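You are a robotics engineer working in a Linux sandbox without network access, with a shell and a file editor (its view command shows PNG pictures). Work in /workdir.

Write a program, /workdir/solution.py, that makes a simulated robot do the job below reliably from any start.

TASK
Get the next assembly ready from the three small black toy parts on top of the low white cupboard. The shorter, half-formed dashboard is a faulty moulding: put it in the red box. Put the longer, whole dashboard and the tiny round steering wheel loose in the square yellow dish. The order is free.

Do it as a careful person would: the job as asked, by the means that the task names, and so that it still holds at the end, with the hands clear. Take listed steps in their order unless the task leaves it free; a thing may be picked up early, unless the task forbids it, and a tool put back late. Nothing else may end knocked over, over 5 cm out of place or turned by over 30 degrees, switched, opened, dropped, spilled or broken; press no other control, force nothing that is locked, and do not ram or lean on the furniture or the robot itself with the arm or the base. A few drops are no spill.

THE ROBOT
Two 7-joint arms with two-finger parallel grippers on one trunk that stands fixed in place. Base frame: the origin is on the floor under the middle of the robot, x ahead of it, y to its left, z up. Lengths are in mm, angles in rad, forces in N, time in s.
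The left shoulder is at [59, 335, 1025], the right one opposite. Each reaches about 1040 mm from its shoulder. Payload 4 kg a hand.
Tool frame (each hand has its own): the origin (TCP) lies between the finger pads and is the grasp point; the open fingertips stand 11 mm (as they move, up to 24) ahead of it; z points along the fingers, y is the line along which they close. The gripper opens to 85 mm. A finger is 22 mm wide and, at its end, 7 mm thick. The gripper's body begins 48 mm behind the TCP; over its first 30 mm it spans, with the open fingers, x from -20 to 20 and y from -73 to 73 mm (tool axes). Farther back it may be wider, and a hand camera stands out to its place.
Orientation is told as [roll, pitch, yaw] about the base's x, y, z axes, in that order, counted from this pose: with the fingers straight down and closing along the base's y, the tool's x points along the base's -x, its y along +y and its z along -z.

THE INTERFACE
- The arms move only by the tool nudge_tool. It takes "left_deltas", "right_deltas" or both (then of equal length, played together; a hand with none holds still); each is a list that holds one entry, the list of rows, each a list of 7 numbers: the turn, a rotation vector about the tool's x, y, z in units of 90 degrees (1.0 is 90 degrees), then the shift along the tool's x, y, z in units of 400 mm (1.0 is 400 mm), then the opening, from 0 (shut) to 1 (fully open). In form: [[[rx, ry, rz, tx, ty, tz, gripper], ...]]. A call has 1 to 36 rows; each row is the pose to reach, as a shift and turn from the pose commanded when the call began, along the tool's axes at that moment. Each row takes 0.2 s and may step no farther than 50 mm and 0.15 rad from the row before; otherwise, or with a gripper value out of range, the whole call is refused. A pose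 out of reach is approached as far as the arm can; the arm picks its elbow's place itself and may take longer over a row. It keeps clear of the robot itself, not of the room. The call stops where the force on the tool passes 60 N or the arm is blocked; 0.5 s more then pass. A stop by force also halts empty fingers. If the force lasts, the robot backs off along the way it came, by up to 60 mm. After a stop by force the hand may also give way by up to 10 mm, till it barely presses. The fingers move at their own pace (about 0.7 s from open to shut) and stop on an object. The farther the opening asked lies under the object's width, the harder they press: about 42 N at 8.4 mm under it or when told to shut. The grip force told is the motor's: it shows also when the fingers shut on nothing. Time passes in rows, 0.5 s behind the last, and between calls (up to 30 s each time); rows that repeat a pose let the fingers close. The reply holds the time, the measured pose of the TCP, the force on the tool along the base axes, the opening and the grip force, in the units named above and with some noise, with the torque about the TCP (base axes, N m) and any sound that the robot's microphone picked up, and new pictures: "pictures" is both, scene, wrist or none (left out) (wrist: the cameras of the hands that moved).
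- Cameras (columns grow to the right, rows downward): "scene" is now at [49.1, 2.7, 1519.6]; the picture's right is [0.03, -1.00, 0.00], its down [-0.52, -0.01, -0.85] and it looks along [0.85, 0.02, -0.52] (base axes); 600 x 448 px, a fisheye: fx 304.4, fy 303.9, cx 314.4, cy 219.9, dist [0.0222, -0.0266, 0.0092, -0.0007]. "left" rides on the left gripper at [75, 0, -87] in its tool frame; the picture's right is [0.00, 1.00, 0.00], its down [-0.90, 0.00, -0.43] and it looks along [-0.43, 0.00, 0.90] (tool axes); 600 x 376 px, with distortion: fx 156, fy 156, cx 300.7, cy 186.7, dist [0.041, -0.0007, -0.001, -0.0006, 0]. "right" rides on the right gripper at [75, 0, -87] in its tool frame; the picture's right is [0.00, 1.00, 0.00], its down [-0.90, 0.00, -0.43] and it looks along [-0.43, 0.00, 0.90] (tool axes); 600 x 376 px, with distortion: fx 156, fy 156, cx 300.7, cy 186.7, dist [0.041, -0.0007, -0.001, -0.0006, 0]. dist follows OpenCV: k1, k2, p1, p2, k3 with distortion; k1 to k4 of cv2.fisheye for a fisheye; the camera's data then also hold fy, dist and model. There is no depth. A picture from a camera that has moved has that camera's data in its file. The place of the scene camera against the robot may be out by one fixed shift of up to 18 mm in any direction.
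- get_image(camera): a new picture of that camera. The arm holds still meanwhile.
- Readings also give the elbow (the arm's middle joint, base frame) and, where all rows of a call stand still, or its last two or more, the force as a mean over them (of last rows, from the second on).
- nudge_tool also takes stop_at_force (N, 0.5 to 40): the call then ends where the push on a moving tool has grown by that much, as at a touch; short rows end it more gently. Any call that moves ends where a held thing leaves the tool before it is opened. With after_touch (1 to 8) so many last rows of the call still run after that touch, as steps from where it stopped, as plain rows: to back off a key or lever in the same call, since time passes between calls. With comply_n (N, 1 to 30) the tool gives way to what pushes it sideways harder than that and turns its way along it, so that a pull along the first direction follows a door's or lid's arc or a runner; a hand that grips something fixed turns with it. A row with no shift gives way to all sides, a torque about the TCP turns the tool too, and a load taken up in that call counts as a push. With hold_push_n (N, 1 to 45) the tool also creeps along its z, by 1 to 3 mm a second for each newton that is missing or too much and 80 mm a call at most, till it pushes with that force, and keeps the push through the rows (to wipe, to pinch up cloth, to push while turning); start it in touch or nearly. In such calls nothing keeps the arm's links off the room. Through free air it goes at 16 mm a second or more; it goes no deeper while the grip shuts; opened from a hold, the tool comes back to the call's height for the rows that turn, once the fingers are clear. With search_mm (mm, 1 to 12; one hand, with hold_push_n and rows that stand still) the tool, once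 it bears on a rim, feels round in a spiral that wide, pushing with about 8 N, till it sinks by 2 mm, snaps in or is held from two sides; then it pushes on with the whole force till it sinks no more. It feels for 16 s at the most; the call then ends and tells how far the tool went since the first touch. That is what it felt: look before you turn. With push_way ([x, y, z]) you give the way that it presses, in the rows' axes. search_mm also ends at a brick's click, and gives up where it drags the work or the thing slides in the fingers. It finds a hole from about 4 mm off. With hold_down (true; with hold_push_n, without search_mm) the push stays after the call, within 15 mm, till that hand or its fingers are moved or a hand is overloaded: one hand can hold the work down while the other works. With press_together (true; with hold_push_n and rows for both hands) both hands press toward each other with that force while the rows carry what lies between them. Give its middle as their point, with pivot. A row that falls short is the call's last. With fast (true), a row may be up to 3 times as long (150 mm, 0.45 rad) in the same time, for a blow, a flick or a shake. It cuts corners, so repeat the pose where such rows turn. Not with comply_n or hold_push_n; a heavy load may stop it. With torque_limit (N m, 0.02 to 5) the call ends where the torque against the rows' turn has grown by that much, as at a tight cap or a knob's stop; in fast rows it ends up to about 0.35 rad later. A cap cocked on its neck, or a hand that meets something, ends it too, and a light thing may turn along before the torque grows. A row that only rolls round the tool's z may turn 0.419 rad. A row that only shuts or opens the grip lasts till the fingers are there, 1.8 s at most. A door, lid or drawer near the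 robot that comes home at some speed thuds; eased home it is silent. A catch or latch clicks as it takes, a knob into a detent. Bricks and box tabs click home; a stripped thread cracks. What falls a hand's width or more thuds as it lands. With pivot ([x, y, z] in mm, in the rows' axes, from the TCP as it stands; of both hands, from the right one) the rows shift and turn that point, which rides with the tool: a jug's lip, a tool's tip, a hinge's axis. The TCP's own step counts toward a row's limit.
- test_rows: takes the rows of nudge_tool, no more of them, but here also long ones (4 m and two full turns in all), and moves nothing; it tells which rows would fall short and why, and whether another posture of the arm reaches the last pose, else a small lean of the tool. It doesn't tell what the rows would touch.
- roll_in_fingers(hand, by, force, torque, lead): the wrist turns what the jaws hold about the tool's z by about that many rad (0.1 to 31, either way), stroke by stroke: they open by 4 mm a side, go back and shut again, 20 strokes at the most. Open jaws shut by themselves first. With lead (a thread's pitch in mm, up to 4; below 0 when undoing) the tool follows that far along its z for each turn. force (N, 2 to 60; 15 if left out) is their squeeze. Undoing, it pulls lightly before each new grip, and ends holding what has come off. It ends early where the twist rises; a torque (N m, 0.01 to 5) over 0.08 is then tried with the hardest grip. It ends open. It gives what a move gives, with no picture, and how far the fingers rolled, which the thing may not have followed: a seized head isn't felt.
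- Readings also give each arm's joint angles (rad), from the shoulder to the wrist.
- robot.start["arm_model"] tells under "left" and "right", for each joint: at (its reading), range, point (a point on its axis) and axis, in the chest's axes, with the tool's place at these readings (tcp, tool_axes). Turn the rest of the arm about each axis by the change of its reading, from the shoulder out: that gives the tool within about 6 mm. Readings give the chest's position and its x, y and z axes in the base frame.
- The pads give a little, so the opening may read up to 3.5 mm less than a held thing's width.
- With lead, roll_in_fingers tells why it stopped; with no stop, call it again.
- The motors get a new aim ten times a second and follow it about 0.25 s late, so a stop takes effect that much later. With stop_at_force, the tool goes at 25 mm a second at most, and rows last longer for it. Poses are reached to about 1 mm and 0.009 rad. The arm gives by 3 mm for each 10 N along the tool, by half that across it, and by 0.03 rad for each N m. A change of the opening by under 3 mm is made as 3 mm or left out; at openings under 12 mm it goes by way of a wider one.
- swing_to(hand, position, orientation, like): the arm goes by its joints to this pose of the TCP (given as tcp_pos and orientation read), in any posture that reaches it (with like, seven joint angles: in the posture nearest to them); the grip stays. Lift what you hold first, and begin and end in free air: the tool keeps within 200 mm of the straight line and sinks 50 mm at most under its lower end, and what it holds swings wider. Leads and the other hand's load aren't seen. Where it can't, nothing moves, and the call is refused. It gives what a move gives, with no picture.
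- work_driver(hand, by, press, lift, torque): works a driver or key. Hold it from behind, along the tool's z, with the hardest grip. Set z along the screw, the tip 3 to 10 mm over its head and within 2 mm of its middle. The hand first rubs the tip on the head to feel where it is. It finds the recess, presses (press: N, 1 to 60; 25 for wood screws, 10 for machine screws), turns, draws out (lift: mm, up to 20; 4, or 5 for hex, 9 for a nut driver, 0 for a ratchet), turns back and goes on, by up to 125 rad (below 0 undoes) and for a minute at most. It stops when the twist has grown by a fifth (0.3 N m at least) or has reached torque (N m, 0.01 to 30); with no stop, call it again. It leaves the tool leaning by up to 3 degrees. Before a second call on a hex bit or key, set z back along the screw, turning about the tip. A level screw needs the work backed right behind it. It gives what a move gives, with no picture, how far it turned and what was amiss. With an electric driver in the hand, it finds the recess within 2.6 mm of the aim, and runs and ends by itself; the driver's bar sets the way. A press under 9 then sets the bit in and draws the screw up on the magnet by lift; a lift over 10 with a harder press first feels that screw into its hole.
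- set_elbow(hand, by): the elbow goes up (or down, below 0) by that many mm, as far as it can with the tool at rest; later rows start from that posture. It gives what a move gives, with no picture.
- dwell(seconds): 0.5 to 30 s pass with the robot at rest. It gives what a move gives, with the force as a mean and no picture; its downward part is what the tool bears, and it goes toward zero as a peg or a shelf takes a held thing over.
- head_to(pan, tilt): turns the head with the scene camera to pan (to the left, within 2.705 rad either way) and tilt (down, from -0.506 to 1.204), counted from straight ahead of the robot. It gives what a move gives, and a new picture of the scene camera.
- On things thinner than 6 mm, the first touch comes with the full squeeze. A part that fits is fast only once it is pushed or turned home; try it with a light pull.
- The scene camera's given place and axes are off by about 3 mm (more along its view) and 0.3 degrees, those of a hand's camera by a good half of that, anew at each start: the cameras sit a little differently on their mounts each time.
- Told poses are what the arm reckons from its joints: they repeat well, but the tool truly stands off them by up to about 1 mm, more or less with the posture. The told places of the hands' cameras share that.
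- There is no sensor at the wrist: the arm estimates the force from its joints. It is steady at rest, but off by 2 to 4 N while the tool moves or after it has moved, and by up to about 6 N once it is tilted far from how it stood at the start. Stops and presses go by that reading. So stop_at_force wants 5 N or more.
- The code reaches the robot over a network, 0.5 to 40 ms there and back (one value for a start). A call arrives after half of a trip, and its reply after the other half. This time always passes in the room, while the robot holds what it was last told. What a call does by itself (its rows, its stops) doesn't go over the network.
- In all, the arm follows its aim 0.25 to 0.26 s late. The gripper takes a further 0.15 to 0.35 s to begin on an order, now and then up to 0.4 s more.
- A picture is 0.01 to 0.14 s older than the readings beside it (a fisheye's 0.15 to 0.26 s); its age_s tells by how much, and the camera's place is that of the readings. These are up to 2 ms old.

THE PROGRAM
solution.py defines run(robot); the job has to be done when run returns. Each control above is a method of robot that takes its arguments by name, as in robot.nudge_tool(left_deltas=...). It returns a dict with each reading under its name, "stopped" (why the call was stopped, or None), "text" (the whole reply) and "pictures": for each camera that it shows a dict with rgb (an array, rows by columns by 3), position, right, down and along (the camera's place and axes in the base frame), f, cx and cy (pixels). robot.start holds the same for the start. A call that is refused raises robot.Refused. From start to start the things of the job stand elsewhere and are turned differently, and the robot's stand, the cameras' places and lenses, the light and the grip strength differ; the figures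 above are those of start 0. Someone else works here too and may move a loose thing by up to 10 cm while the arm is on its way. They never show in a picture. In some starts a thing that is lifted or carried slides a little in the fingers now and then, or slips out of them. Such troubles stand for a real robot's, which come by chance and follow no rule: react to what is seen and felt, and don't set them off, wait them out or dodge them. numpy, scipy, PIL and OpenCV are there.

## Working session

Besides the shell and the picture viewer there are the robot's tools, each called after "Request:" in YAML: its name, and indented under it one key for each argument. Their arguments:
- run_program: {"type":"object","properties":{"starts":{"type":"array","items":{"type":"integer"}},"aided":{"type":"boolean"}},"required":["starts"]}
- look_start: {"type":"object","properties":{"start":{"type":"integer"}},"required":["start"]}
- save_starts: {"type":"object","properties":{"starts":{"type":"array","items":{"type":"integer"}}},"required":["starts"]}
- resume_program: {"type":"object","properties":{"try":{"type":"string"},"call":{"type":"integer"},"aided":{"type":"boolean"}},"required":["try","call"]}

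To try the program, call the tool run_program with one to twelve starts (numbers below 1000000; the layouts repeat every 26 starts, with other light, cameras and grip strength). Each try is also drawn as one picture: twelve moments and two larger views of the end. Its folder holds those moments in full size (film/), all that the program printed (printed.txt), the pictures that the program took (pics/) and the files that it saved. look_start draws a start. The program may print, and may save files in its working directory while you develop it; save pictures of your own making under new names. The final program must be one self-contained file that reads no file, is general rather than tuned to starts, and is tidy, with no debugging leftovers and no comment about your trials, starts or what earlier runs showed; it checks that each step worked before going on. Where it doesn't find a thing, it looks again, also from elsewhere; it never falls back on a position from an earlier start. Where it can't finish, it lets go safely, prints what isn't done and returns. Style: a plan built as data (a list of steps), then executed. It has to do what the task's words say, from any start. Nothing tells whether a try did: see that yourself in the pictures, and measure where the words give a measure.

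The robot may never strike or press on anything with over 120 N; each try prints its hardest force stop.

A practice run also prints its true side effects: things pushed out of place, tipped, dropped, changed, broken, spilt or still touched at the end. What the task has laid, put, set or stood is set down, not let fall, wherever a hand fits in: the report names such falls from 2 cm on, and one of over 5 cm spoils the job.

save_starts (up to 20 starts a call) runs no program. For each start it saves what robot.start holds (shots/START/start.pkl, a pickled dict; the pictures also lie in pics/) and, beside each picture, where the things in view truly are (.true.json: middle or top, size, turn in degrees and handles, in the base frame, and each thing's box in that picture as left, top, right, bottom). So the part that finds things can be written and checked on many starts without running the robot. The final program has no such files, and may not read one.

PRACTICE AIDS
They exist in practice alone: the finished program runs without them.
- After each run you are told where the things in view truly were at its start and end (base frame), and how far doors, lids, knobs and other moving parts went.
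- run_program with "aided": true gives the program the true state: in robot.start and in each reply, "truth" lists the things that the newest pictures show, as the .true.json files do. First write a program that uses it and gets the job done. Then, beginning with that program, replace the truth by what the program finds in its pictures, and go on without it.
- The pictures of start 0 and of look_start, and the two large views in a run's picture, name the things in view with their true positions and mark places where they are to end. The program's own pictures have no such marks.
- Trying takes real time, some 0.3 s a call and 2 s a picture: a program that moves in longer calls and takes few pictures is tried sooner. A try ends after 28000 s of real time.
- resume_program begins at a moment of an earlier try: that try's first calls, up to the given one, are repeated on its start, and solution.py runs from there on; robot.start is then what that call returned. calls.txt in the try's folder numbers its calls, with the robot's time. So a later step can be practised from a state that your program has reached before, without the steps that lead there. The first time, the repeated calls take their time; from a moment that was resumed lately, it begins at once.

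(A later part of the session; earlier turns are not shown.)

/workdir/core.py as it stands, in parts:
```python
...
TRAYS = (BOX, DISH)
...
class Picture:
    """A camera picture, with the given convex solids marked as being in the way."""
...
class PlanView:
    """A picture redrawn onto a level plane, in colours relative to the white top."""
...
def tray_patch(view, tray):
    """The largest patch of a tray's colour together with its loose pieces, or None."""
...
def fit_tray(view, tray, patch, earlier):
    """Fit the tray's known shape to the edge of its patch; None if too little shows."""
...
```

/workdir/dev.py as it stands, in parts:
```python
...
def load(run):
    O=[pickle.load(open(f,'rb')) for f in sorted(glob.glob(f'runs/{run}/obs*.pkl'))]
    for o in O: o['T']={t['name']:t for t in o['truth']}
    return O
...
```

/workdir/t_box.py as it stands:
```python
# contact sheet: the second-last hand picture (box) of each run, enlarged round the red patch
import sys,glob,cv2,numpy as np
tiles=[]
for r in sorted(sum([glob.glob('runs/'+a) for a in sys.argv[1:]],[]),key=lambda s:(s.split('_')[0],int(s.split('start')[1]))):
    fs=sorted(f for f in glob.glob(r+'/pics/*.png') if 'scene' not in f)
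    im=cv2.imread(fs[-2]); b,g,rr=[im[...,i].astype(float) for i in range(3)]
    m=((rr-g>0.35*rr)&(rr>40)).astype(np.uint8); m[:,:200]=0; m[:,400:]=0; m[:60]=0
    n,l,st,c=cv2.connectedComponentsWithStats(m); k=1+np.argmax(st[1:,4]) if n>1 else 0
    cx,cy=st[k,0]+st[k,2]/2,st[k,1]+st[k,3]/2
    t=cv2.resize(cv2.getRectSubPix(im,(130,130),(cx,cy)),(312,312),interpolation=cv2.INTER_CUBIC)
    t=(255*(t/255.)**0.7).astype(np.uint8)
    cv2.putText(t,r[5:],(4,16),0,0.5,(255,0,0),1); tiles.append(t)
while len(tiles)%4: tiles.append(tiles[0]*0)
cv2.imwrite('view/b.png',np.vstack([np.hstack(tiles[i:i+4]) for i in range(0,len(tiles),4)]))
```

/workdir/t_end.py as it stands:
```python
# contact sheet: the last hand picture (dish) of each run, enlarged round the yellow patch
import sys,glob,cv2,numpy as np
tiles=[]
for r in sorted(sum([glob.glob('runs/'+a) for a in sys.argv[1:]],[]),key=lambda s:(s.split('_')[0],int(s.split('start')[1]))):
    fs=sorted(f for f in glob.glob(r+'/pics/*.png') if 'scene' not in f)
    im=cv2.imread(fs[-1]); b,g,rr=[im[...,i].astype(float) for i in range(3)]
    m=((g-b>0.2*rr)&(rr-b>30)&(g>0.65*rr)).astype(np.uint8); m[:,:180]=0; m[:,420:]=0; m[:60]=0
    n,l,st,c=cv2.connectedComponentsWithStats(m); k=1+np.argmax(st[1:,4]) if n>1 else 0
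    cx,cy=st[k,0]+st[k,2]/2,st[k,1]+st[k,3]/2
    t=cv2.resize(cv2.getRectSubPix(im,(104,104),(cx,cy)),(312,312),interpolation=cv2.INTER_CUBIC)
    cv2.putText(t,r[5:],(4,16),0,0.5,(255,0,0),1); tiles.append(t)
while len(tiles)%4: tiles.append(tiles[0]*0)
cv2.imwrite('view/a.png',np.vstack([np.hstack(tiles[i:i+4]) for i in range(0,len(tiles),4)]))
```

View /workdir/view/c.png

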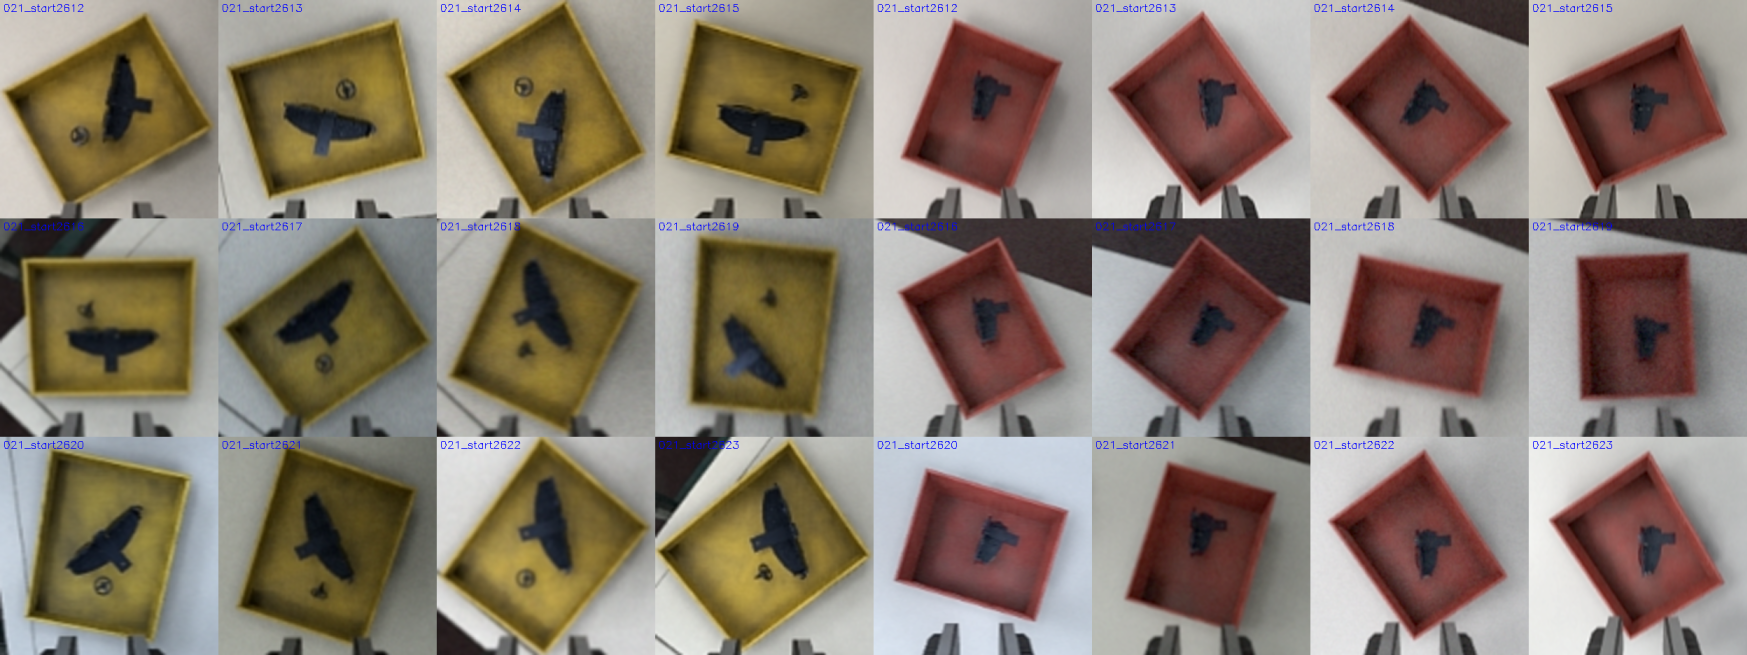

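Request:
run_program:
  starts: [39024,57797,80600,112347,144432,182029,236344,312031,390396,525259,650008,814147]

```text
start 39024: the program ran to its end; ended at 145 s after 80 calls; force stops 0; side effects: none; picture: runs/022_start39024/film.png
truly, at the start (base frame, mm): red reject box middle [938.0, -62.0, 817.0], turned -129.0 degrees; bare toy dashboard middle [687.0, -63.0, 806.0], turned -89.0 degrees; yellow weighing dish middle [745.0, 140.0, 810.0], turned 82.0 degrees; parts bin middle [790.0, -300.0, 862.0], turned -93.0 degrees
truly, at the end (base frame, mm): half-moulded toy dashboard middle [955.0, -63.0, 809.0], turned 21.0 degrees; red reject box middle [938.0, -63.0, 817.0], turned -129.0 degrees; bare toy dashboard middle [736.0, 131.0, 808.0], turned -146.0 degrees; yellow weighing dish middle [745.0, 140.0, 810.0], turned 82.0 degrees; lot card middle [610.0, 560.0, 761.0], turned -94.0 degrees
truly, parts that move: left supply cupboard door turns from 0 (shut) to 108 (open) degrees: 0 at the start, 0 to 0 on the way, 0 at the end; right supply cupboard door turns from 0 (shut) to 108 (open) degrees: 0 at the start, 0 to 0 on the way, 0 at the end
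Done: every part was seen lying in its place.

start 57797: the program ran to its end; ended at 146 s after 77 calls; force stops 0; side effects: none; picture: runs/022_start57797/film.png
truly, at the start (base frame, mm): half-moulded toy dashboard middle [732.0, -73.0, 807.0], turned 0.0 degrees; red reject box middle [779.0, -245.0, 817.0], turned -42.0 degrees; bare toy dashboard middle [637.0, -163.0, 806.0], turned -89.0 degrees; yellow weighing dish middle [704.0, 190.0, 810.0], turned 174.0 degrees
truly, at the end (base frame, mm): half-moulded toy dashboard middle [771.0, -254.0, 809.0], turned -28.0 degrees; red reject box middle [779.0, -245.0, 817.0], turned -42.0 degrees; bare toy dashboard middle [710.0, 196.0, 808.0], turned -123.0 degrees; yellow weighing dish middle [704.0, 190.0, 810.0], turned 174.0 degrees; toy steering wheel middle [691.0, 185.0, 805.0], turned 174.0 degrees; lot card middle [560.0, 460.0, 761.0], turned -94.0 degrees
truly, parts that move: left supply cupboard door turns from 0 (shut) to 108 (open) degrees: 0 at the start, 0 to 0 on the way, 0 at the end; right supply cupboard door turns from 0 (shut) to 108 (open) degrees: 0 at the start, 0 to 0 on the way, 0 at the end
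Done: every part was seen lying in its place.

start 80600: the program ran to its end; ended at 131 s after 77 calls; force stops 0; side effects: none; picture: runs/022_start80600/film.png
truly, at the start (base frame, mm): half-moulded toy dashboard middle [732.0, 27.0, 807.0], turned 0.0 degrees; red reject box middle [821.0, -145.0, 817.0], turned -163.0 degrees; bare toy dashboard middle [637.0, -63.0, 806.0], turned -89.0 degrees; yellow weighing dish middle [597.0, 79.0, 810.0], turned 124.0 degrees; parts bin middle [740.0, -300.0, 862.0], turned -93.0 degrees
truly, at the end (base frame, mm): red reject box middle [821.0, -145.0, 817.0], turned -163.0 degrees; bare toy dashboard middle [598.0, 75.0, 808.0], turned -57.0 degrees; yellow weighing dish middle [597.0, 79.0, 810.0], turned 124.0 degrees; lot card middle [560.0, 560.0, 761.0], turned -94.0 degrees
truly, parts that move: right supply cupboard door turns from 0 (shut) to 108 (open) degrees: 0 at the start, 0 to 0 on the way, 0 at the end; left supply cupboard door turns from 0 (shut) to 108 (open) degrees: 0 at the start, 0 to 0 on the way, 0 at the end
Done: every part was seen lying in its place.

start 112347: the program ran to its end; ended at 153 s after 83 calls; force stops 0; side effects: none; picture: runs/022_start112347/film.png
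truly, at the start (base frame, mm): half-moulded toy dashboard middle [782.0, 28.0, 807.0], turned 0.0 degrees; red reject box middle [873.0, -97.0, 817.0], turned -46.0 degrees; bare toy dashboard middle [687.0, -63.0, 806.0], turned -89.0 degrees; yellow weighing dish middle [768.0, 214.0, 810.0], turned -146.0 degrees
truly, at the end (base frame, mm): half-moulded toy dashboard middle [882.0, -103.0, 809.0], turned 28.0 degrees; red reject box middle [873.0, -97.0, 817.0], turned -46.0 degrees; bare toy dashboard middle [781.0, 213.0, 808.0], turned 57.0 degrees; yellow weighing dish middle [768.0, 214.0, 810.0], turned -146.0 degrees; toy steering wheel middle [747.0, 203.0, 807.0], turned -33.0 degrees; lot card middle [610.0, 560.0, 761.0], turned -94.0 degrees
truly, parts that move: left supply cupboard door turns from 0 (shut) to 108 (open) degrees: 0 at the start, 0 to 0 on the way, 0 at the end; right supply cupboard door turns from 0 (shut) to 108 (open) degrees: 0 at the start, 0 to 0 on the way, 0 at the end
Done: every part was seen lying in its place.

start 144432: the program ran to its end; ended at 146 s after 83 calls; force stops 0; side effects: none; picture: runs/022_start144432/film.png
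truly, at the start (base frame, mm): half-moulded toy dashboard middle [732.0, -22.0, 807.0], turned 0.0 degrees; red reject box middle [878.0, -122.0, 817.0], turned -133.0 degrees; bare toy dashboard middle [637.0, -113.0, 806.0], turned -89.0 degrees; yellow weighing dish middle [687.0, 152.0, 810.0], turned -93.0 degrees; parts bin middle [740.0, -350.0, 862.0], turned -93.0 degrees
truly, at the end (base frame, mm): half-moulded toy dashboard middle [888.0, -129.0, 809.0], turned 25.0 degrees; red reject box middle [878.0, -122.0, 817.0], turned -133.0 degrees; bare toy dashboard middle [675.0, 156.0, 808.0], turned -121.0 degrees; yellow weighing dish middle [687.0, 152.0, 810.0], turned -93.0 degrees; toy steering wheel middle [701.0, 141.0, 805.0], turned -17.0 degrees; lot card middle [560.0, 510.0, 761.0], turned -94.0 degrees
truly, parts that move: left supply cupboard door turns from 0 (shut) to 108 (open) degrees: 0 at the start, 0 to 0 on the way, 0 at the end; right supply cupboard door turns from 0 (shut) to 108 (open) degrees: 0 at the start, 0 to 0 on the way, 0 at the end
Done: every part was seen lying in its place.

start 182029: the program ran to its end; ended at 135 s after 77 calls; force stops 0; side effects: none; picture: runs/022_start182029/film.png
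truly, at the start (base frame, mm): half-moulded toy dashboard middle [732.0, 27.0, 807.0], turned 0.0 degrees; red reject box middle [855.0, -12.0, 817.0], turned 16.0 degrees; bare toy dashboard middle [637.0, -63.0, 806.0], turned -89.0 degrees; yellow weighing dish middle [613.0, 206.0, 810.0], turned -7.0 degrees
truly, at the end (base frame, mm): half-moulded toy dashboard middle [867.0, -18.0, 809.0], turned 23.0 degrees; red reject box middle [855.0, -12.0, 817.0], turned 16.0 degrees; bare toy dashboard middle [618.0, 209.0, 808.0], turned -119.0 degrees; yellow weighing dish middle [613.0, 206.0, 810.0], turned -7.0 degrees; lot card middle [560.0, 560.0, 761.0], turned -94.0 degrees
truly, parts that move: left supply cupboard door turns from 0 (shut) to 108 (open) degrees: 0 at the start, 0 to 0 on the way, 0 at the end; right supply cupboard door turns from 0 (shut) to 108 (open) degrees: 0 at the start, 0 to 0 on the way, 0 at the end
Done: every part was seen lying in its place.

start 236344: the program ran to its end; ended at 153 s after 81 calls; force stops 0; side effects: none; picture: runs/022_start236344/film.png
truly, at the start (base frame, mm): half-moulded toy dashboard middle [732.0, -23.0, 807.0], turned 0.0 degrees; red reject box middle [903.0, 4.0, 817.0], turned -112.0 degrees; bare toy dashboard middle [637.0, -113.0, 806.0], turned -89.0 degrees; yellow weighing dish middle [601.0, 238.0, 810.0], turned 33.0 degrees
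truly, at the end (base frame, mm): half-moulded toy dashboard middle [925.0, 14.0, 809.0], turned 40.0 degrees; red reject box middle [903.0, 4.0, 817.0], turned -112.0 degrees; bare toy dashboard middle [580.0, 245.0, 808.0], turned -125.0 degrees; yellow weighing dish middle [601.0, 238.0, 810.0], turned 33.0 degrees; toy steering wheel middle [617.0, 250.0, 805.0], turned -61.0 degrees; lot card middle [560.0, 510.0, 761.0], turned -94.0 degrees
truly, parts that move: right supply cupboard door turns from 0 (shut) to 108 (open) degrees: 0 at the start, 0 to 0 on the way, 0 at the end; left supply cupboard door turns from 0 (shut) to 108 (open) degrees: 0 at the start, 0 to 0 on the way, 0 at the end
Done: every part was seen lying in its place.

start 312031: the program ran to its end; ended at 128 s after 80 calls; force stops 0; side effects: none; picture: runs/022_start312031/film.png
truly, at the start (base frame, mm): half-moulded toy dashboard middle [732.0, -73.0, 807.0], turned 0.0 degrees; red reject box middle [863.0, -14.0, 817.0], turned -173.0 degrees; bare toy dashboard middle [637.0, -163.0, 806.0], turned -89.0 degrees; yellow weighing dish middle [622.0, -41.0, 810.0], turned -94.0 degrees; parts bin middle [740.0, -400.0, 862.0], turned -93.0 degrees
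truly, at the end (base frame, mm): half-moulded toy dashboard middle [878.0, -11.0, 809.0], turned 36.0 degrees; red reject box middle [863.0, -14.0, 817.0], turned -173.0 degrees; bare toy dashboard middle [666.0, -7.0, 808.0], turned -91.0 degrees; yellow weighing dish middle [660.0, -3.0, 810.0], turned -94.0 degrees; lot card middle [560.0, 460.0, 761.0], turned -94.0 degrees
truly, parts that move: left supply cupboard door turns from 0 (shut) to 108 (open) degrees: 0 at the start, 0 to 0 on the way, 0 at the end; right supply cupboard door turns from 0 (shut) to 108 (open) degrees: 0 at the start, 0 to 0 on the way, 0 at the end
Done: every part was seen lying in its place.

start 390396: the program ran to its end; ended at 138 s after 79 calls; force stops 0; side effects: none; picture: runs/022_start390396/film.png
truly, at the start (base frame, mm): half-moulded toy dashboard middle [782.0, -73.0, 807.0], turned 0.0 degrees; red reject box middle [926.0, -53.0, 817.0], turned 8.0 degrees; bare toy dashboard middle [687.0, -163.0, 806.0], turned -89.0 degrees; yellow weighing dish middle [740.0, 194.0, 810.0], turned 18.0 degrees
truly, at the end (base frame, mm): half-moulded toy dashboard middle [931.0, -64.0, 809.0], turned 13.0 degrees; red reject box middle [926.0, -53.0, 817.0], turned 8.0 degrees; bare toy dashboard middle [739.0, 198.0, 808.0], turned -121.0 degrees; yellow weighing dish middle [740.0, 194.0, 810.0], turned 18.0 degrees; toy steering wheel middle [722.0, 189.0, 805.0], turned -20.0 degrees; lot card middle [610.0, 460.0, 761.0], turned -94.0 degrees
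truly, parts that move: left supply cupboard door turns from 0 (shut) to 108 (open) degrees: 0 at the start, 0 to 0 on the way, 0 at the end; right supply cupboard door turns from 0 (shut) to 108 (open) degrees: 0 at the start, 0 to 0 on the way, 0 at the end
Done: every part was seen lying in its place.

start 525259: the program ran to its end; ended at 143 s after 81 calls; force stops 0; side effects: none; picture: runs/022_start525259/film.png
truly, at the start (base frame, mm): half-moulded toy dashboard middle [782.0, -23.0, 807.0], turned 0.0 degrees; red reject box middle [927.0, -6.0, 817.0], turned 135.0 degrees; bare toy dashboard middle [687.0, -113.0, 806.0], turned -89.0 degrees; yellow weighing dish middle [712.0, 233.0, 810.0], turned 45.0 degrees; lot card middle [610.0, 510.0, 761.0], turned -94.0 degrees
truly, at the end (base frame, mm): half-moulded toy dashboard middle [944.0, -9.0, 809.0], turned 33.0 degrees; red reject box middle [927.0, -6.0, 817.0], turned 135.0 degrees; bare toy dashboard middle [718.0, 235.0, 808.0], turned -122.0 degrees; yellow weighing dish middle [712.0, 233.0, 810.0], turned 45.0 degrees; toy steering wheel middle [697.0, 228.0, 805.0], turned -80.0 degrees; lot card middle [610.0, 510.0, 761.0], turned -94.0 degrees
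truly, parts that move: left supply cupboard door turns from 0 (shut) to 108 (open) degrees: 0 at the start, 0 to 0 on the way, 0 at the end; right supply cupboard door turns from 0 (shut) to 108 (open) degrees: 0 at the start, 0 to 0 on the way, 0 at the end
Done: every part was seen lying in its place.

start 650008: the program ran to its end; ended at 146 s after 85 calls; force stops 0; side effects: none; picture: runs/022_start650008/film.png
truly, at the start (base frame, mm): half-moulded toy dashboard middle [732.0, 27.0, 807.0], turned 0.0 degrees; red reject box middle [733.0, -96.0, 817.0], turned -150.0 degrees; bare toy dashboard middle [637.0, -63.0, 806.0], turned -89.0 degrees; yellow weighing dish middle [611.0, 112.0, 810.0], turned -121.0 degrees; parts bin middle [740.0, -300.0, 862.0], turned -93.0 degrees
truly, at the end (base frame, mm): red reject box middle [733.0, -96.0, 817.0], turned -150.0 degrees; bare toy dashboard middle [618.0, 110.0, 808.0], turned -6.0 degrees; yellow weighing dish middle [611.0, 112.0, 810.0], turned -121.0 degrees; toy steering wheel middle [597.0, 96.0, 807.0], turned -102.0 degrees; lot card middle [560.0, 560.0, 761.0], turned -94.0 degrees
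truly, parts that move: left supply cupboard door turns from 0 (shut) to 108 (open) degrees: 0 at the start, 0 to 0 on the way, 0 at the end; right supply cupboard door turns from 0 (shut) to 108 (open) degrees: 0 at the start, 0 to 0 on the way, 0 at the end
Done: every part was seen lying in its place.

start 814147: the program ran to its end; ended at 136 s after 77 calls; force stops 0; side effects: none; picture: runs/022_start814147/film.png
truly, at the start (base frame, mm): half-moulded toy dashboard middle [832.0, -73.0, 807.0], turned 0.0 degrees; red reject box middle [947.0, -81.0, 817.0], turned -30.0 degrees; bare toy dashboard middle [737.0, -163.0, 806.0], turned -89.0 degrees; yellow weighing dish middle [808.0, 59.0, 810.0], turned -115.0 degrees
truly, at the end (base frame, mm): half-moulded toy dashboard middle [969.0, -92.0, 809.0], turned 6.0 degrees; red reject box middle [947.0, -81.0, 817.0], turned -30.0 degrees; bare toy dashboard middle [810.0, 75.0, 808.0], turned -161.0 degrees; yellow weighing dish middle [808.0, 59.0, 810.0], turned -115.0 degrees; toy steering wheel middle [798.0, 42.0, 805.0], turned -78.0 degrees; lot card middle [660.0, 460.0, 761.0], turned -94.0 degrees
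truly, parts that move: left supply cupboard door turns from 0 (shut) to 108 (open) degrees: 0 at the start, 0 to 0 on the way, 0 at the end; right supply cupboard door turns from 0 (shut) to 108 (open) degrees: 0 at the start, 0 to 0 on the way, 0 at the end
Done: every part was seen lying in its place.
```

```bash
cd /workdir && python3 t_end.py '022*' && python3 t_box.py '022*' && python3 -c "
import cv2,numpy as np
a=cv2.imread('view/a.png');b=cv2.imread('view/b.png')
cv2.imwrite('view/c.png',cv2.resize(np.hstack([a,b]),None,fx=0.7,fy=0.7,interpolation=cv2.INTER_AREA))"
cat > t_when.py <<'EOF'
# where each hand picture of a run shows the dish and the box, and where the camera was
import sys,glob,json,cv2,numpy as np
from core import *
for f in sorted(glob.glob(f'runs/{sys.argv[1]}/pics/*.png')):
    if 'scene' in f or '/000_' in f: continue
    d=json.load(open(f[:-4]+'.json')); d['rgb']=cv2.imread(f)[...,::-1].copy()
    if 'f' not in d: print(d.keys()); break
    v=PlanView(Picture(d),np.array([450,-600.]),np.array([1100,600.]),800.)
    out=[]
    for t in TRAYS:
        p=tray_patch(v,t); b=None if p is None else fit_tray(v,t,p,None)
        out.append(None if b is None else b.centre.round().tolist())
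    print(f.split('/')[-1],'camera',np.round(d['position']).tolist(),'box',out[0],'dish',out[1])
EOF
python3 t_when.py 022_start312031
```

```text
009_left.png camera [618.0, 66.0, 1119.0] box None dish [625.0, -43.0]
013_left.png camera [732.0, 29.0, 1119.0] box [868.0, -16.0] dish [625.0, -42.0]
015_left.png camera [716.0, -54.0, 1121.0] box [868.0, -14.0] dish [623.0, -41.0]
019_right.png camera [618.0, -197.0, 1120.0] box None dish [622.0, -41.0]
021_right.png camera [756.0, -197.0, 1120.0] box [864.0, -13.0] dish [622.0, -42.0]
024_right.png camera [717.0, -126.0, 1120.0] box [863.0, -15.0] dish None
034_right.png camera [560.0, -19.0, 1005.0] box None dish [622.0, -43.0]
036_right.png camera [605.0, 4.0, 956.0] box None dish [622.0, -43.0]
044_right.png camera [709.0, -60.0, 957.0] box None dish [659.0, -3.0]
046_right.png camera [720.0, -22.0, 959.0] box None dish [657.0, -4.0]
054_right.png camera [646.0, -14.0, 1005.0] box None dish [659.0, -5.0]
056_right.png camera [649.0, -160.0, 1005.0] box None dish [659.0, -2.0]
059_right.png camera [657.0, -163.0, 969.0] box None dish [659.0, -2.0]
066_right.png camera [734.0, -8.0, 967.0] box [856.0, -28.0] dish [658.0, -4.0]
074_right.png camera [671.0, -5.0, 1005.0] box [866.0, -16.0] dish [660.0, -4.0]
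076_right.png camera [736.0, -66.0, 1005.0] box [864.0, -16.0] dish [659.0, -4.0]
079_right.png camera [702.0, -75.0, 984.0] box [864.0, -15.0] dish [658.0, -3.0]
086_right.png camera [876.0, -8.0, 991.0] box [862.0, -16.0] dish None
093_right.png camera [841.0, -26.0, 1002.0] box [862.0, -16.0] dish None
096_right.png camera [832.0, -26.0, 1002.0] box [862.0, -16.0] dish None
098_right.png camera [661.0, -2.0, 1005.0] box [866.0, -16.0] dish [659.0, -4.0]
```

View /workdir/view/c.png

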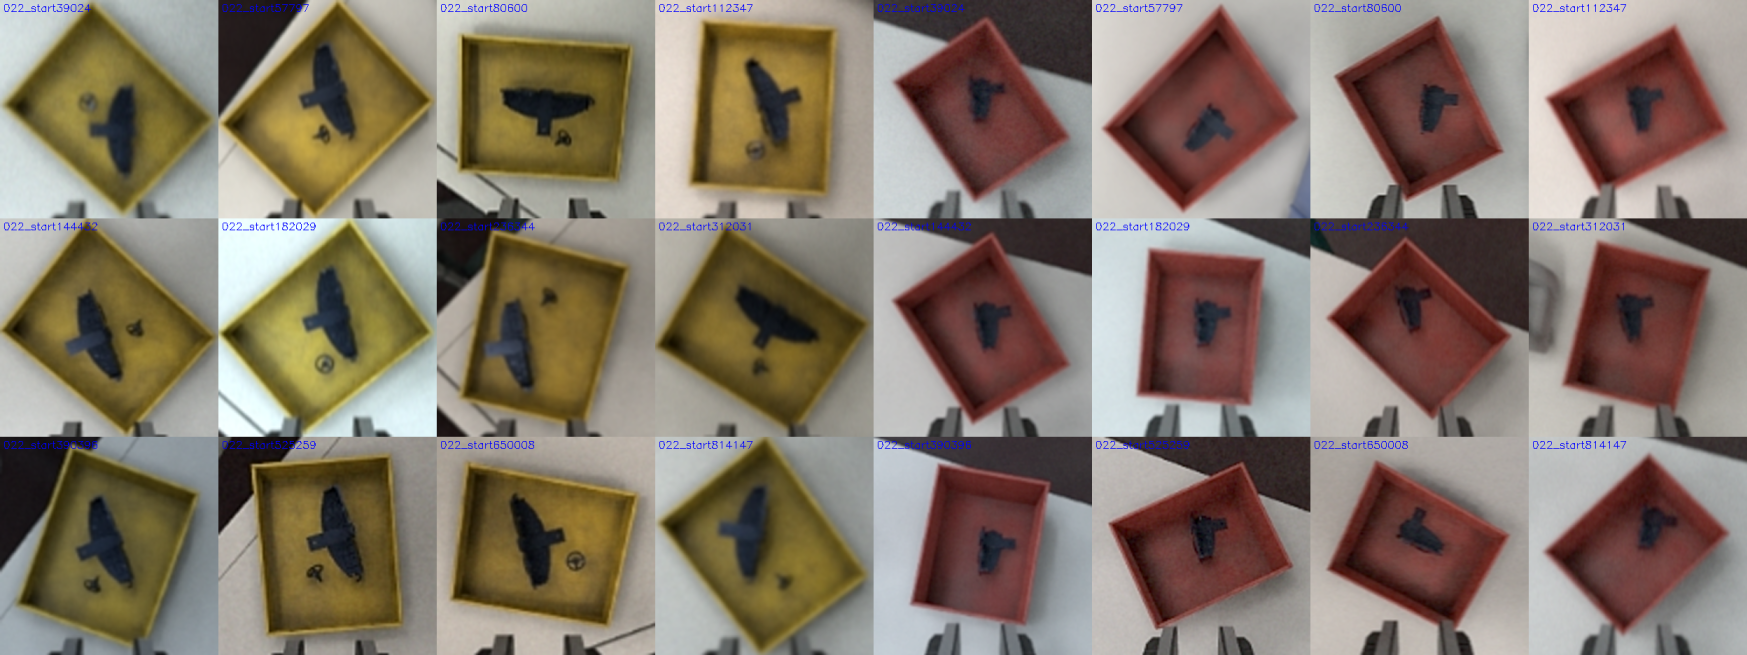

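```bash
cd /workdir && ls runs/022_start312031/film; sed -n 24,40p runs/022_start312031/calls.txt
```

```text
00_0s.png
01_13s.png
02_20s.png
03_32s.png
04_45s.png
05_55s.png
06_62s.png
07_74s.png
08_87s.png
09_100s.png
10_115s.png
11_128s.png
24 41.9 s nudge_tool
25 43.1 s nudge_tool
26 45.2 s nudge_tool
27 45.3 s get_image
28 47.9 s nudge_tool
29 47.9 s get_image
30 50.3 s nudge_tool
31 52.8 s nudge_tool
32 55.3 s nudge_tool
33 56.6 s nudge_tool
34 58.4 s nudge_tool
35 58.5 s get_image
36 60.1 s nudge_tool
37 60.1 s get_image
38 61.5 s nudge_tool
39 64.0 s nudge_tool
40 66.4 s nudge_tool
```

View /workdir/runs/022_start312031/film.png

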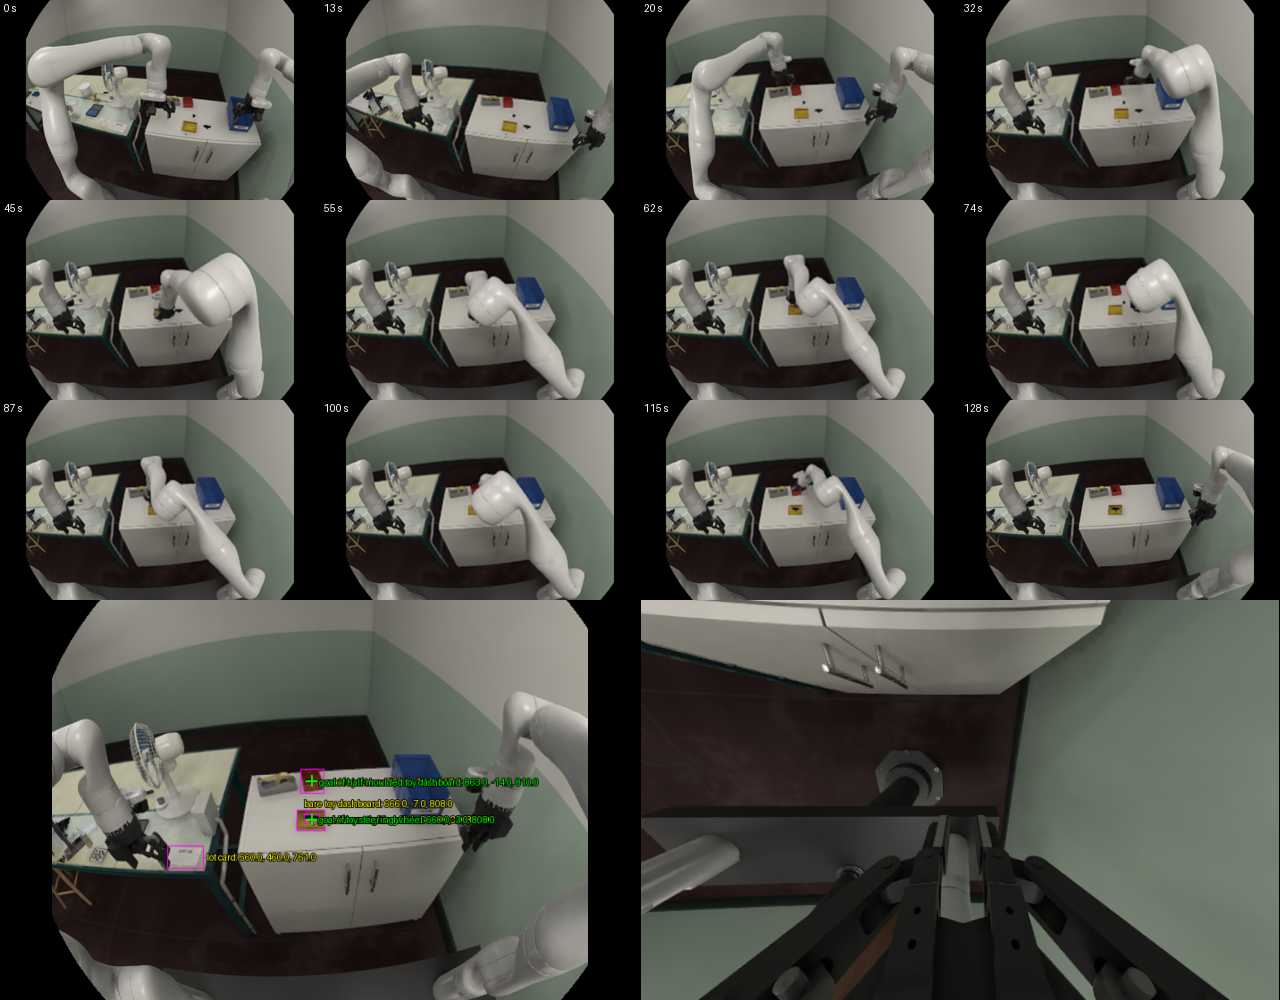

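Request:
run_program:
  starts: [41610,73045,99226,130013,171614,208015,273016,338017,455018,598019,702020,910021]

```text
start 41610: the program ran to its end; ended at 134 s after 77 calls; force stops 0; side effects: none; picture: runs/023_start41610/film.png
truly, at the start (base frame, mm): half-moulded toy dashboard middle [782.0, -23.0, 807.0], turned 0.0 degrees; red reject box middle [817.0, -172.0, 817.0], turned -130.0 degrees; bare toy dashboard middle [687.0, -113.0, 806.0], turned -89.0 degrees; yellow weighing dish middle [746.0, 78.0, 810.0], turned -28.0 degrees
truly, at the end (base frame, mm): red reject box middle [817.0, -173.0, 817.0], turned -130.0 degrees; bare toy dashboard middle [742.0, 59.0, 808.0], turned -21.0 degrees; yellow weighing dish middle [746.0, 78.0, 810.0], turned -28.0 degrees; lot card middle [610.0, 510.0, 761.0], turned -94.0 degrees
truly, parts that move: left supply cupboard door turns from 0 (shut) to 108 (open) degrees: 0 at the start, 0 to 0 on the way, 0 at the end; right supply cupboard door turns from 0 (shut) to 108 (open) degrees: 0 at the start, 0 to 0 on the way, 0 at the end
Done: every part was seen lying in its place.

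start 73045: the program ran to its end; ended at 143 s after 81 calls; force stops 0; side effects: none; picture: runs/023_start73045/film.png
truly, at the start (base frame, mm): half-moulded toy dashboard middle [782.0, -23.0, 807.0], turned 0.0 degrees; red reject box middle [892.0, -163.0, 817.0], turned 70.0 degrees; bare toy dashboard middle [687.0, -113.0, 806.0], turned -89.0 degrees; yellow weighing dish middle [667.0, 241.0, 810.0], turned -43.0 degrees; lot card middle [610.0, 510.0, 761.0], turned -94.0 degrees; tape dispenser middle [890.0, 170.0, 836.0], turned -80.0 degrees
truly, at the end (base frame, mm): half-moulded toy dashboard middle [899.0, -159.0, 809.0], turned 4.0 degrees; red reject box middle [892.0, -163.0, 817.0], turned 70.0 degrees; bare toy dashboard middle [677.0, 241.0, 808.0], turned -165.0 degrees; yellow weighing dish middle [667.0, 241.0, 810.0], turned -43.0 degrees; toy steering wheel middle [652.0, 245.0, 805.0], turned -120.0 degrees; lot card middle [610.0, 510.0, 761.0], turned -94.0 degrees
truly, parts that move: left supply cupboard door turns from 0 (shut) to 108 (open) degrees: 0 at the start, 0 to 0 on the way, 0 at the end; right supply cupboard door turns from 0 (shut) to 108 (open) degrees: 0 at the start, 0 to 0 on the way, 0 at the end
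Done: every part was seen lying in its place.

start 99226: the program ran to its end; ended at 126 s after 78 calls; force stops 0; side effects: none; picture: runs/023_start99226/film.png
truly, at the start (base frame, mm): half-moulded toy dashboard middle [782.0, -23.0, 807.0], turned 0.0 degrees; red reject box middle [817.0, -172.0, 817.0], turned -130.0 degrees; bare toy dashboard middle [687.0, -113.0, 806.0], turned -89.0 degrees; yellow weighing dish middle [746.0, 78.0, 810.0], turned -28.0 degrees
truly, at the end (base frame, mm): half-moulded toy dashboard middle [819.0, -182.0, 809.0], turned 8.0 degrees; red reject box middle [817.0, -172.0, 817.0], turned -130.0 degrees; bare toy dashboard middle [744.0, 64.0, 808.0], turned -27.0 degrees; yellow weighing dish middle [746.0, 78.0, 810.0], turned -28.0 degrees; toy steering wheel middle [745.0, 99.0, 805.0], turned 100.0 degrees; lot card middle [610.0, 510.0, 761.0], turned -94.0 degrees
truly, parts that move: left supply cupboard door turns from 0 (shut) to 108 (open) degrees: 0 at the start, 0 to 0 on the way, 0 at the end; right supply cupboard door turns from 0 (shut) to 108 (open) degrees: 0 at the start, 0 to 0 on the way, 0 at the end
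Done: every part was seen lying in its place.

start 130013: the program ran to its end; ended at 136 s after 80 calls; force stops 0; side effects: none; picture: runs/023_start130013/film.png
truly, at the start (base frame, mm): half-moulded toy dashboard middle [782.0, 27.0, 807.0], turned 0.0 degrees; red reject box middle [803.0, -76.0, 817.0], turned 9.0 degrees; bare toy dashboard middle [687.0, -63.0, 806.0], turned -89.0 degrees; yellow weighing dish middle [663.0, 249.0, 810.0], turned 97.0 degrees
truly, at the end (base frame, mm): red reject box middle [803.0, -76.0, 817.0], turned 9.0 degrees; bare toy dashboard middle [652.0, 250.0, 808.0], turned -111.0 degrees; yellow weighing dish middle [663.0, 249.0, 810.0], turned 97.0 degrees; toy steering wheel middle [677.0, 237.0, 807.0], turned -19.0 degrees; lot card middle [610.0, 560.0, 761.0], turned -94.0 degrees
truly, parts that move: left supply cupboard door turns from 0 (shut) to 108 (open) degrees: 0 at the start, 0 to 0 on the way, 0 at the end; right supply cupboard door turns from 0 (shut) to 108 (open) degrees: 0 at the start, 0 to 0 on the way, 0 at the end
Done: every part was seen lying in its place.

start 171614: the program ran to its end; ended at 137 s after 80 calls; force stops 0; side effects: none; picture: runs/023_start171614/film.png
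truly, at the start (base frame, mm): half-moulded toy dashboard middle [732.0, -23.0, 807.0], turned 0.0 degrees; red reject box middle [861.0, -42.0, 817.0], turned 64.0 degrees; bare toy dashboard middle [637.0, -113.0, 806.0], turned -89.0 degrees; yellow weighing dish middle [640.0, 124.0, 810.0], turned 68.0 degrees; parts bin middle [740.0, -350.0, 862.0], turned -93.0 degrees
truly, at the end (base frame, mm): half-moulded toy dashboard middle [869.0, -40.0, 809.0], turned 8.0 degrees; red reject box middle [861.0, -42.0, 817.0], turned 64.0 degrees; bare toy dashboard middle [632.0, 120.0, 808.0], turned -158.0 degrees; yellow weighing dish middle [640.0, 124.0, 810.0], turned 68.0 degrees; lot card middle [560.0, 510.0, 761.0], turned -94.0 degrees
truly, parts that move: left supply cupboard door turns from 0 (shut) to 108 (open) degrees: 0 at the start, 0 to 0 on the way, 0 at the end; right supply cupboard door turns from 0 (shut) to 108 (open) degrees: 0 at the start, 0 to 0 on the way, 0 at the end
Done: every part was seen lying in its place.

start 208015: the program ran to its end; ended at 131 s after 78 calls; force stops 0; side effects: none; picture: runs/023_start208015/film.png
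truly, at the start (base frame, mm): half-moulded toy dashboard middle [782.0, -73.0, 807.0], turned 0.0 degrees; red reject box middle [867.0, -202.0, 817.0], turned 123.0 degrees; bare toy dashboard middle [687.0, -163.0, 806.0], turned -89.0 degrees; yellow weighing dish middle [748.0, 47.0, 810.0], turned -76.0 degrees
truly, at the end (base frame, mm): half-moulded toy dashboard middle [868.0, -214.0, 809.0], turned 10.0 degrees; red reject box middle [867.0, -202.0, 817.0], turned 123.0 degrees; bare toy dashboard middle [735.0, 42.0, 808.0], turned -91.0 degrees; yellow weighing dish middle [748.0, 47.0, 810.0], turned -76.0 degrees; lot card middle [610.0, 460.0, 761.0], turned -94.0 degrees
truly, parts that move: left supply cupboard door turns from 0 (shut) to 108 (open) degrees: 0 at the start, 0 to 0 on the way, 0 at the end; right supply cupboard door turns from 0 (shut) to 108 (open) degrees: 0 at the start, 0 to 0 on the way, 0 at the end
Done: every part was seen lying in its place.

start 273016: the program ran to its end; ended at 135 s after 79 calls; force stops 0; side effects: none; picture: runs/023_start273016/film.png
truly, at the start (base frame, mm): half-moulded toy dashboard middle [732.0, -23.0, 807.0], turned 0.0 degrees; red reject box middle [882.0, -37.0, 817.0], turned -133.0 degrees; bare toy dashboard middle [637.0, -113.0, 806.0], turned -89.0 degrees; yellow weighing dish middle [606.0, 248.0, 810.0], turned -43.0 degrees
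truly, at the end (base frame, mm): half-moulded toy dashboard middle [898.0, -39.0, 809.0], turned 38.0 degrees; red reject box middle [882.0, -37.0, 817.0], turned -133.0 degrees; bare toy dashboard middle [596.0, 237.0, 808.0], turned -42.0 degrees; yellow weighing dish middle [605.0, 248.0, 810.0], turned -43.0 degrees; toy steering wheel middle [624.0, 251.0, 805.0], turned 7.0 degrees; lot card middle [560.0, 510.0, 761.0], turned -94.0 degrees
truly, parts that move: left supply cupboard door turns from 0 (shut) to 108 (open) degrees: 0 at the start, 0 to 0 on the way, 0 at the end; right supply cupboard door turns from 0 (shut) to 108 (open) degrees: 0 at the start, 0 to 0 on the way, 0 at the end
Done: every part was seen lying in its place.

start 338017: the program ran to its end; ended at 135 s after 82 calls; force stops 0; side effects: none; picture: runs/023_start338017/film.png
truly, at the start (base frame, mm): half-moulded toy dashboard middle [732.0, -72.0, 807.0], turned 0.0 degrees; red reject box middle [894.0, -114.0, 817.0], turned -24.0 degrees; bare toy dashboard middle [637.0, -163.0, 806.0], turned -89.0 degrees; yellow weighing dish middle [617.0, 141.0, 810.0], turned -15.0 degrees
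truly, at the end (base frame, mm): half-moulded toy dashboard middle [909.0, -123.0, 809.0], turned -2.0 degrees; red reject box middle [894.0, -114.0, 817.0], turned -24.0 degrees; bare toy dashboard middle [632.0, 154.0, 808.0], turned -27.0 degrees; yellow weighing dish middle [617.0, 141.0, 810.0], turned -15.0 degrees; lot card middle [560.0, 460.0, 761.0], turned -94.0 degrees
truly, parts that move: left supply cupboard door turns from 0 (shut) to 108 (open) degrees: 0 at the start, 0 to 0 on the way, 0 at the end; right supply cupboard door turns from 0 (shut) to 108 (open) degrees: 0 at the start, 0 to 0 on the way, 0 at the end
Setback: the whole dashboard slipped out of the fingers.
Done: every part was seen lying in its place.

start 455018: the program ran to its end; ended at 136 s after 78 calls; force stops 0; side effects: none; picture: runs/023_start455018/film.png
truly, at the start (base frame, mm): half-moulded toy dashboard middle [782.0, 27.0, 807.0], turned 0.0 degrees; red reject box middle [898.0, 6.0, 817.0], turned -80.0 degrees; bare toy dashboard middle [687.0, -63.0, 806.0], turned -89.0 degrees; yellow weighing dish middle [658.0, 250.0, 810.0], turned 18.0 degrees
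truly, at the end (base frame, mm): half-moulded toy dashboard middle [912.0, -2.0, 809.0], turned 7.0 degrees; red reject box middle [898.0, 6.0, 817.0], turned -80.0 degrees; bare toy dashboard middle [661.0, 265.0, 808.0], turned -126.0 degrees; yellow weighing dish middle [658.0, 250.0, 810.0], turned 18.0 degrees; lot card middle [610.0, 560.0, 761.0], turned -94.0 degrees
truly, parts that move: left supply cupboard door turns from 0 (shut) to 108 (open) degrees: 0 at the start, 0 to 0 on the way, 0 at the end; right supply cupboard door turns from 0 (shut) to 108 (open) degrees: 0 at the start, 0 to 0 on the way, 0 at the end
Done: every part was seen lying in its place.

start 598019: the program ran to its end; ended at 133 s after 78 calls; force stops 0; side effects: none; picture: runs/023_start598019/film.png
truly, at the start (base frame, mm): half-moulded toy dashboard middle [832.0, -73.0, 807.0], turned 0.0 degrees; red reject box middle [959.0, -165.0, 817.0], turned -167.0 degrees; bare toy dashboard middle [737.0, -163.0, 806.0], turned -89.0 degrees; yellow weighing dish middle [763.0, 41.0, 810.0], turned 22.0 degrees
truly, at the end (base frame, mm): half-moulded toy dashboard middle [964.0, -177.0, 809.0], turned 12.0 degrees; red reject box middle [959.0, -165.0, 817.0], turned -167.0 degrees; bare toy dashboard middle [755.0, 50.0, 808.0], turned -124.0 degrees; yellow weighing dish middle [763.0, 41.0, 810.0], turned 22.0 degrees
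truly, parts that move: left supply cupboard door turns from 0 (shut) to 108 (open) degrees: 0 at the start, 0 to 0 on the way, 0 at the end; right supply cupboard door turns from 0 (shut) to 108 (open) degrees: 0 at the start, 0 to 0 on the way, 0 at the end
Done: every part was seen lying in its place.

start 702020: the program ran to its end; ended at 141 s after 80 calls; force stops 0; side effects: none; picture: runs/023_start702020/film.png
truly, at the start (base frame, mm): half-moulded toy dashboard middle [832.0, 27.0, 807.0], turned 0.0 degrees; red reject box middle [850.0, -64.0, 817.0], turned 47.0 degrees; bare toy dashboard middle [737.0, -63.0, 806.0], turned -89.0 degrees; yellow weighing dish middle [818.0, 272.0, 810.0], turned 165.0 degrees
truly, at the end (base frame, mm): half-moulded toy dashboard middle [848.0, -78.0, 809.0], turned -46.0 degrees; red reject box middle [850.0, -64.0, 817.0], turned 47.0 degrees; bare toy dashboard middle [822.0, 263.0, 808.0], turned -53.0 degrees; yellow weighing dish middle [818.0, 272.0, 810.0], turned 165.0 degrees; toy steering wheel middle [798.0, 273.0, 807.0], turned -61.0 degrees
truly, parts that move: left supply cupboard door turns from 0 (shut) to 108 (open) degrees: 0 at the start, 0 to 0 on the way, 0 at the end; right supply cupboard door turns from 0 (shut) to 108 (open) degrees: 0 at the start, 0 to 0 on the way, 0 at the end
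Done: every part was seen lying in its place.

start 910021: the program ran to its end; ended at 131 s after 78 calls; force stops 0; side effects: none; picture: runs/023_start910021/film.png
truly, at the start (base frame, mm): half-moulded toy dashboard middle [832.0, -72.0, 807.0], turned 0.0 degrees; red reject box middle [945.0, -58.0, 817.0], turned -179.0 degrees; bare toy dashboard middle [737.0, -163.0, 806.0], turned -89.0 degrees; yellow weighing dish middle [772.0, 61.0, 810.0], turned 11.0 degrees
truly, at the end (base frame, mm): half-moulded toy dashboard middle [969.0, -63.0, 809.0], turned 26.0 degrees; red reject box middle [945.0, -58.0, 817.0], turned -179.0 degrees; bare toy dashboard middle [772.0, 62.0, 808.0], turned -118.0 degrees; yellow weighing dish middle [772.0, 61.0, 810.0], turned 11.0 degrees; toy steering wheel middle [753.0, 54.0, 805.0], turned 138.0 degrees; lot card middle [660.0, 460.0, 761.0], turned -94.0 degrees
truly, parts that move: left supply cupboard door turns from 0 (shut) to 108 (open) degrees: 0 at the start, 0 to 0 on the way, 0 at the end; right supply cupboard door turns from 0 (shut) to 108 (open) degrees: 0 at the start, 0 to 0 on the way, 0 at the end
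Done: every part was seen lying in its place.
```

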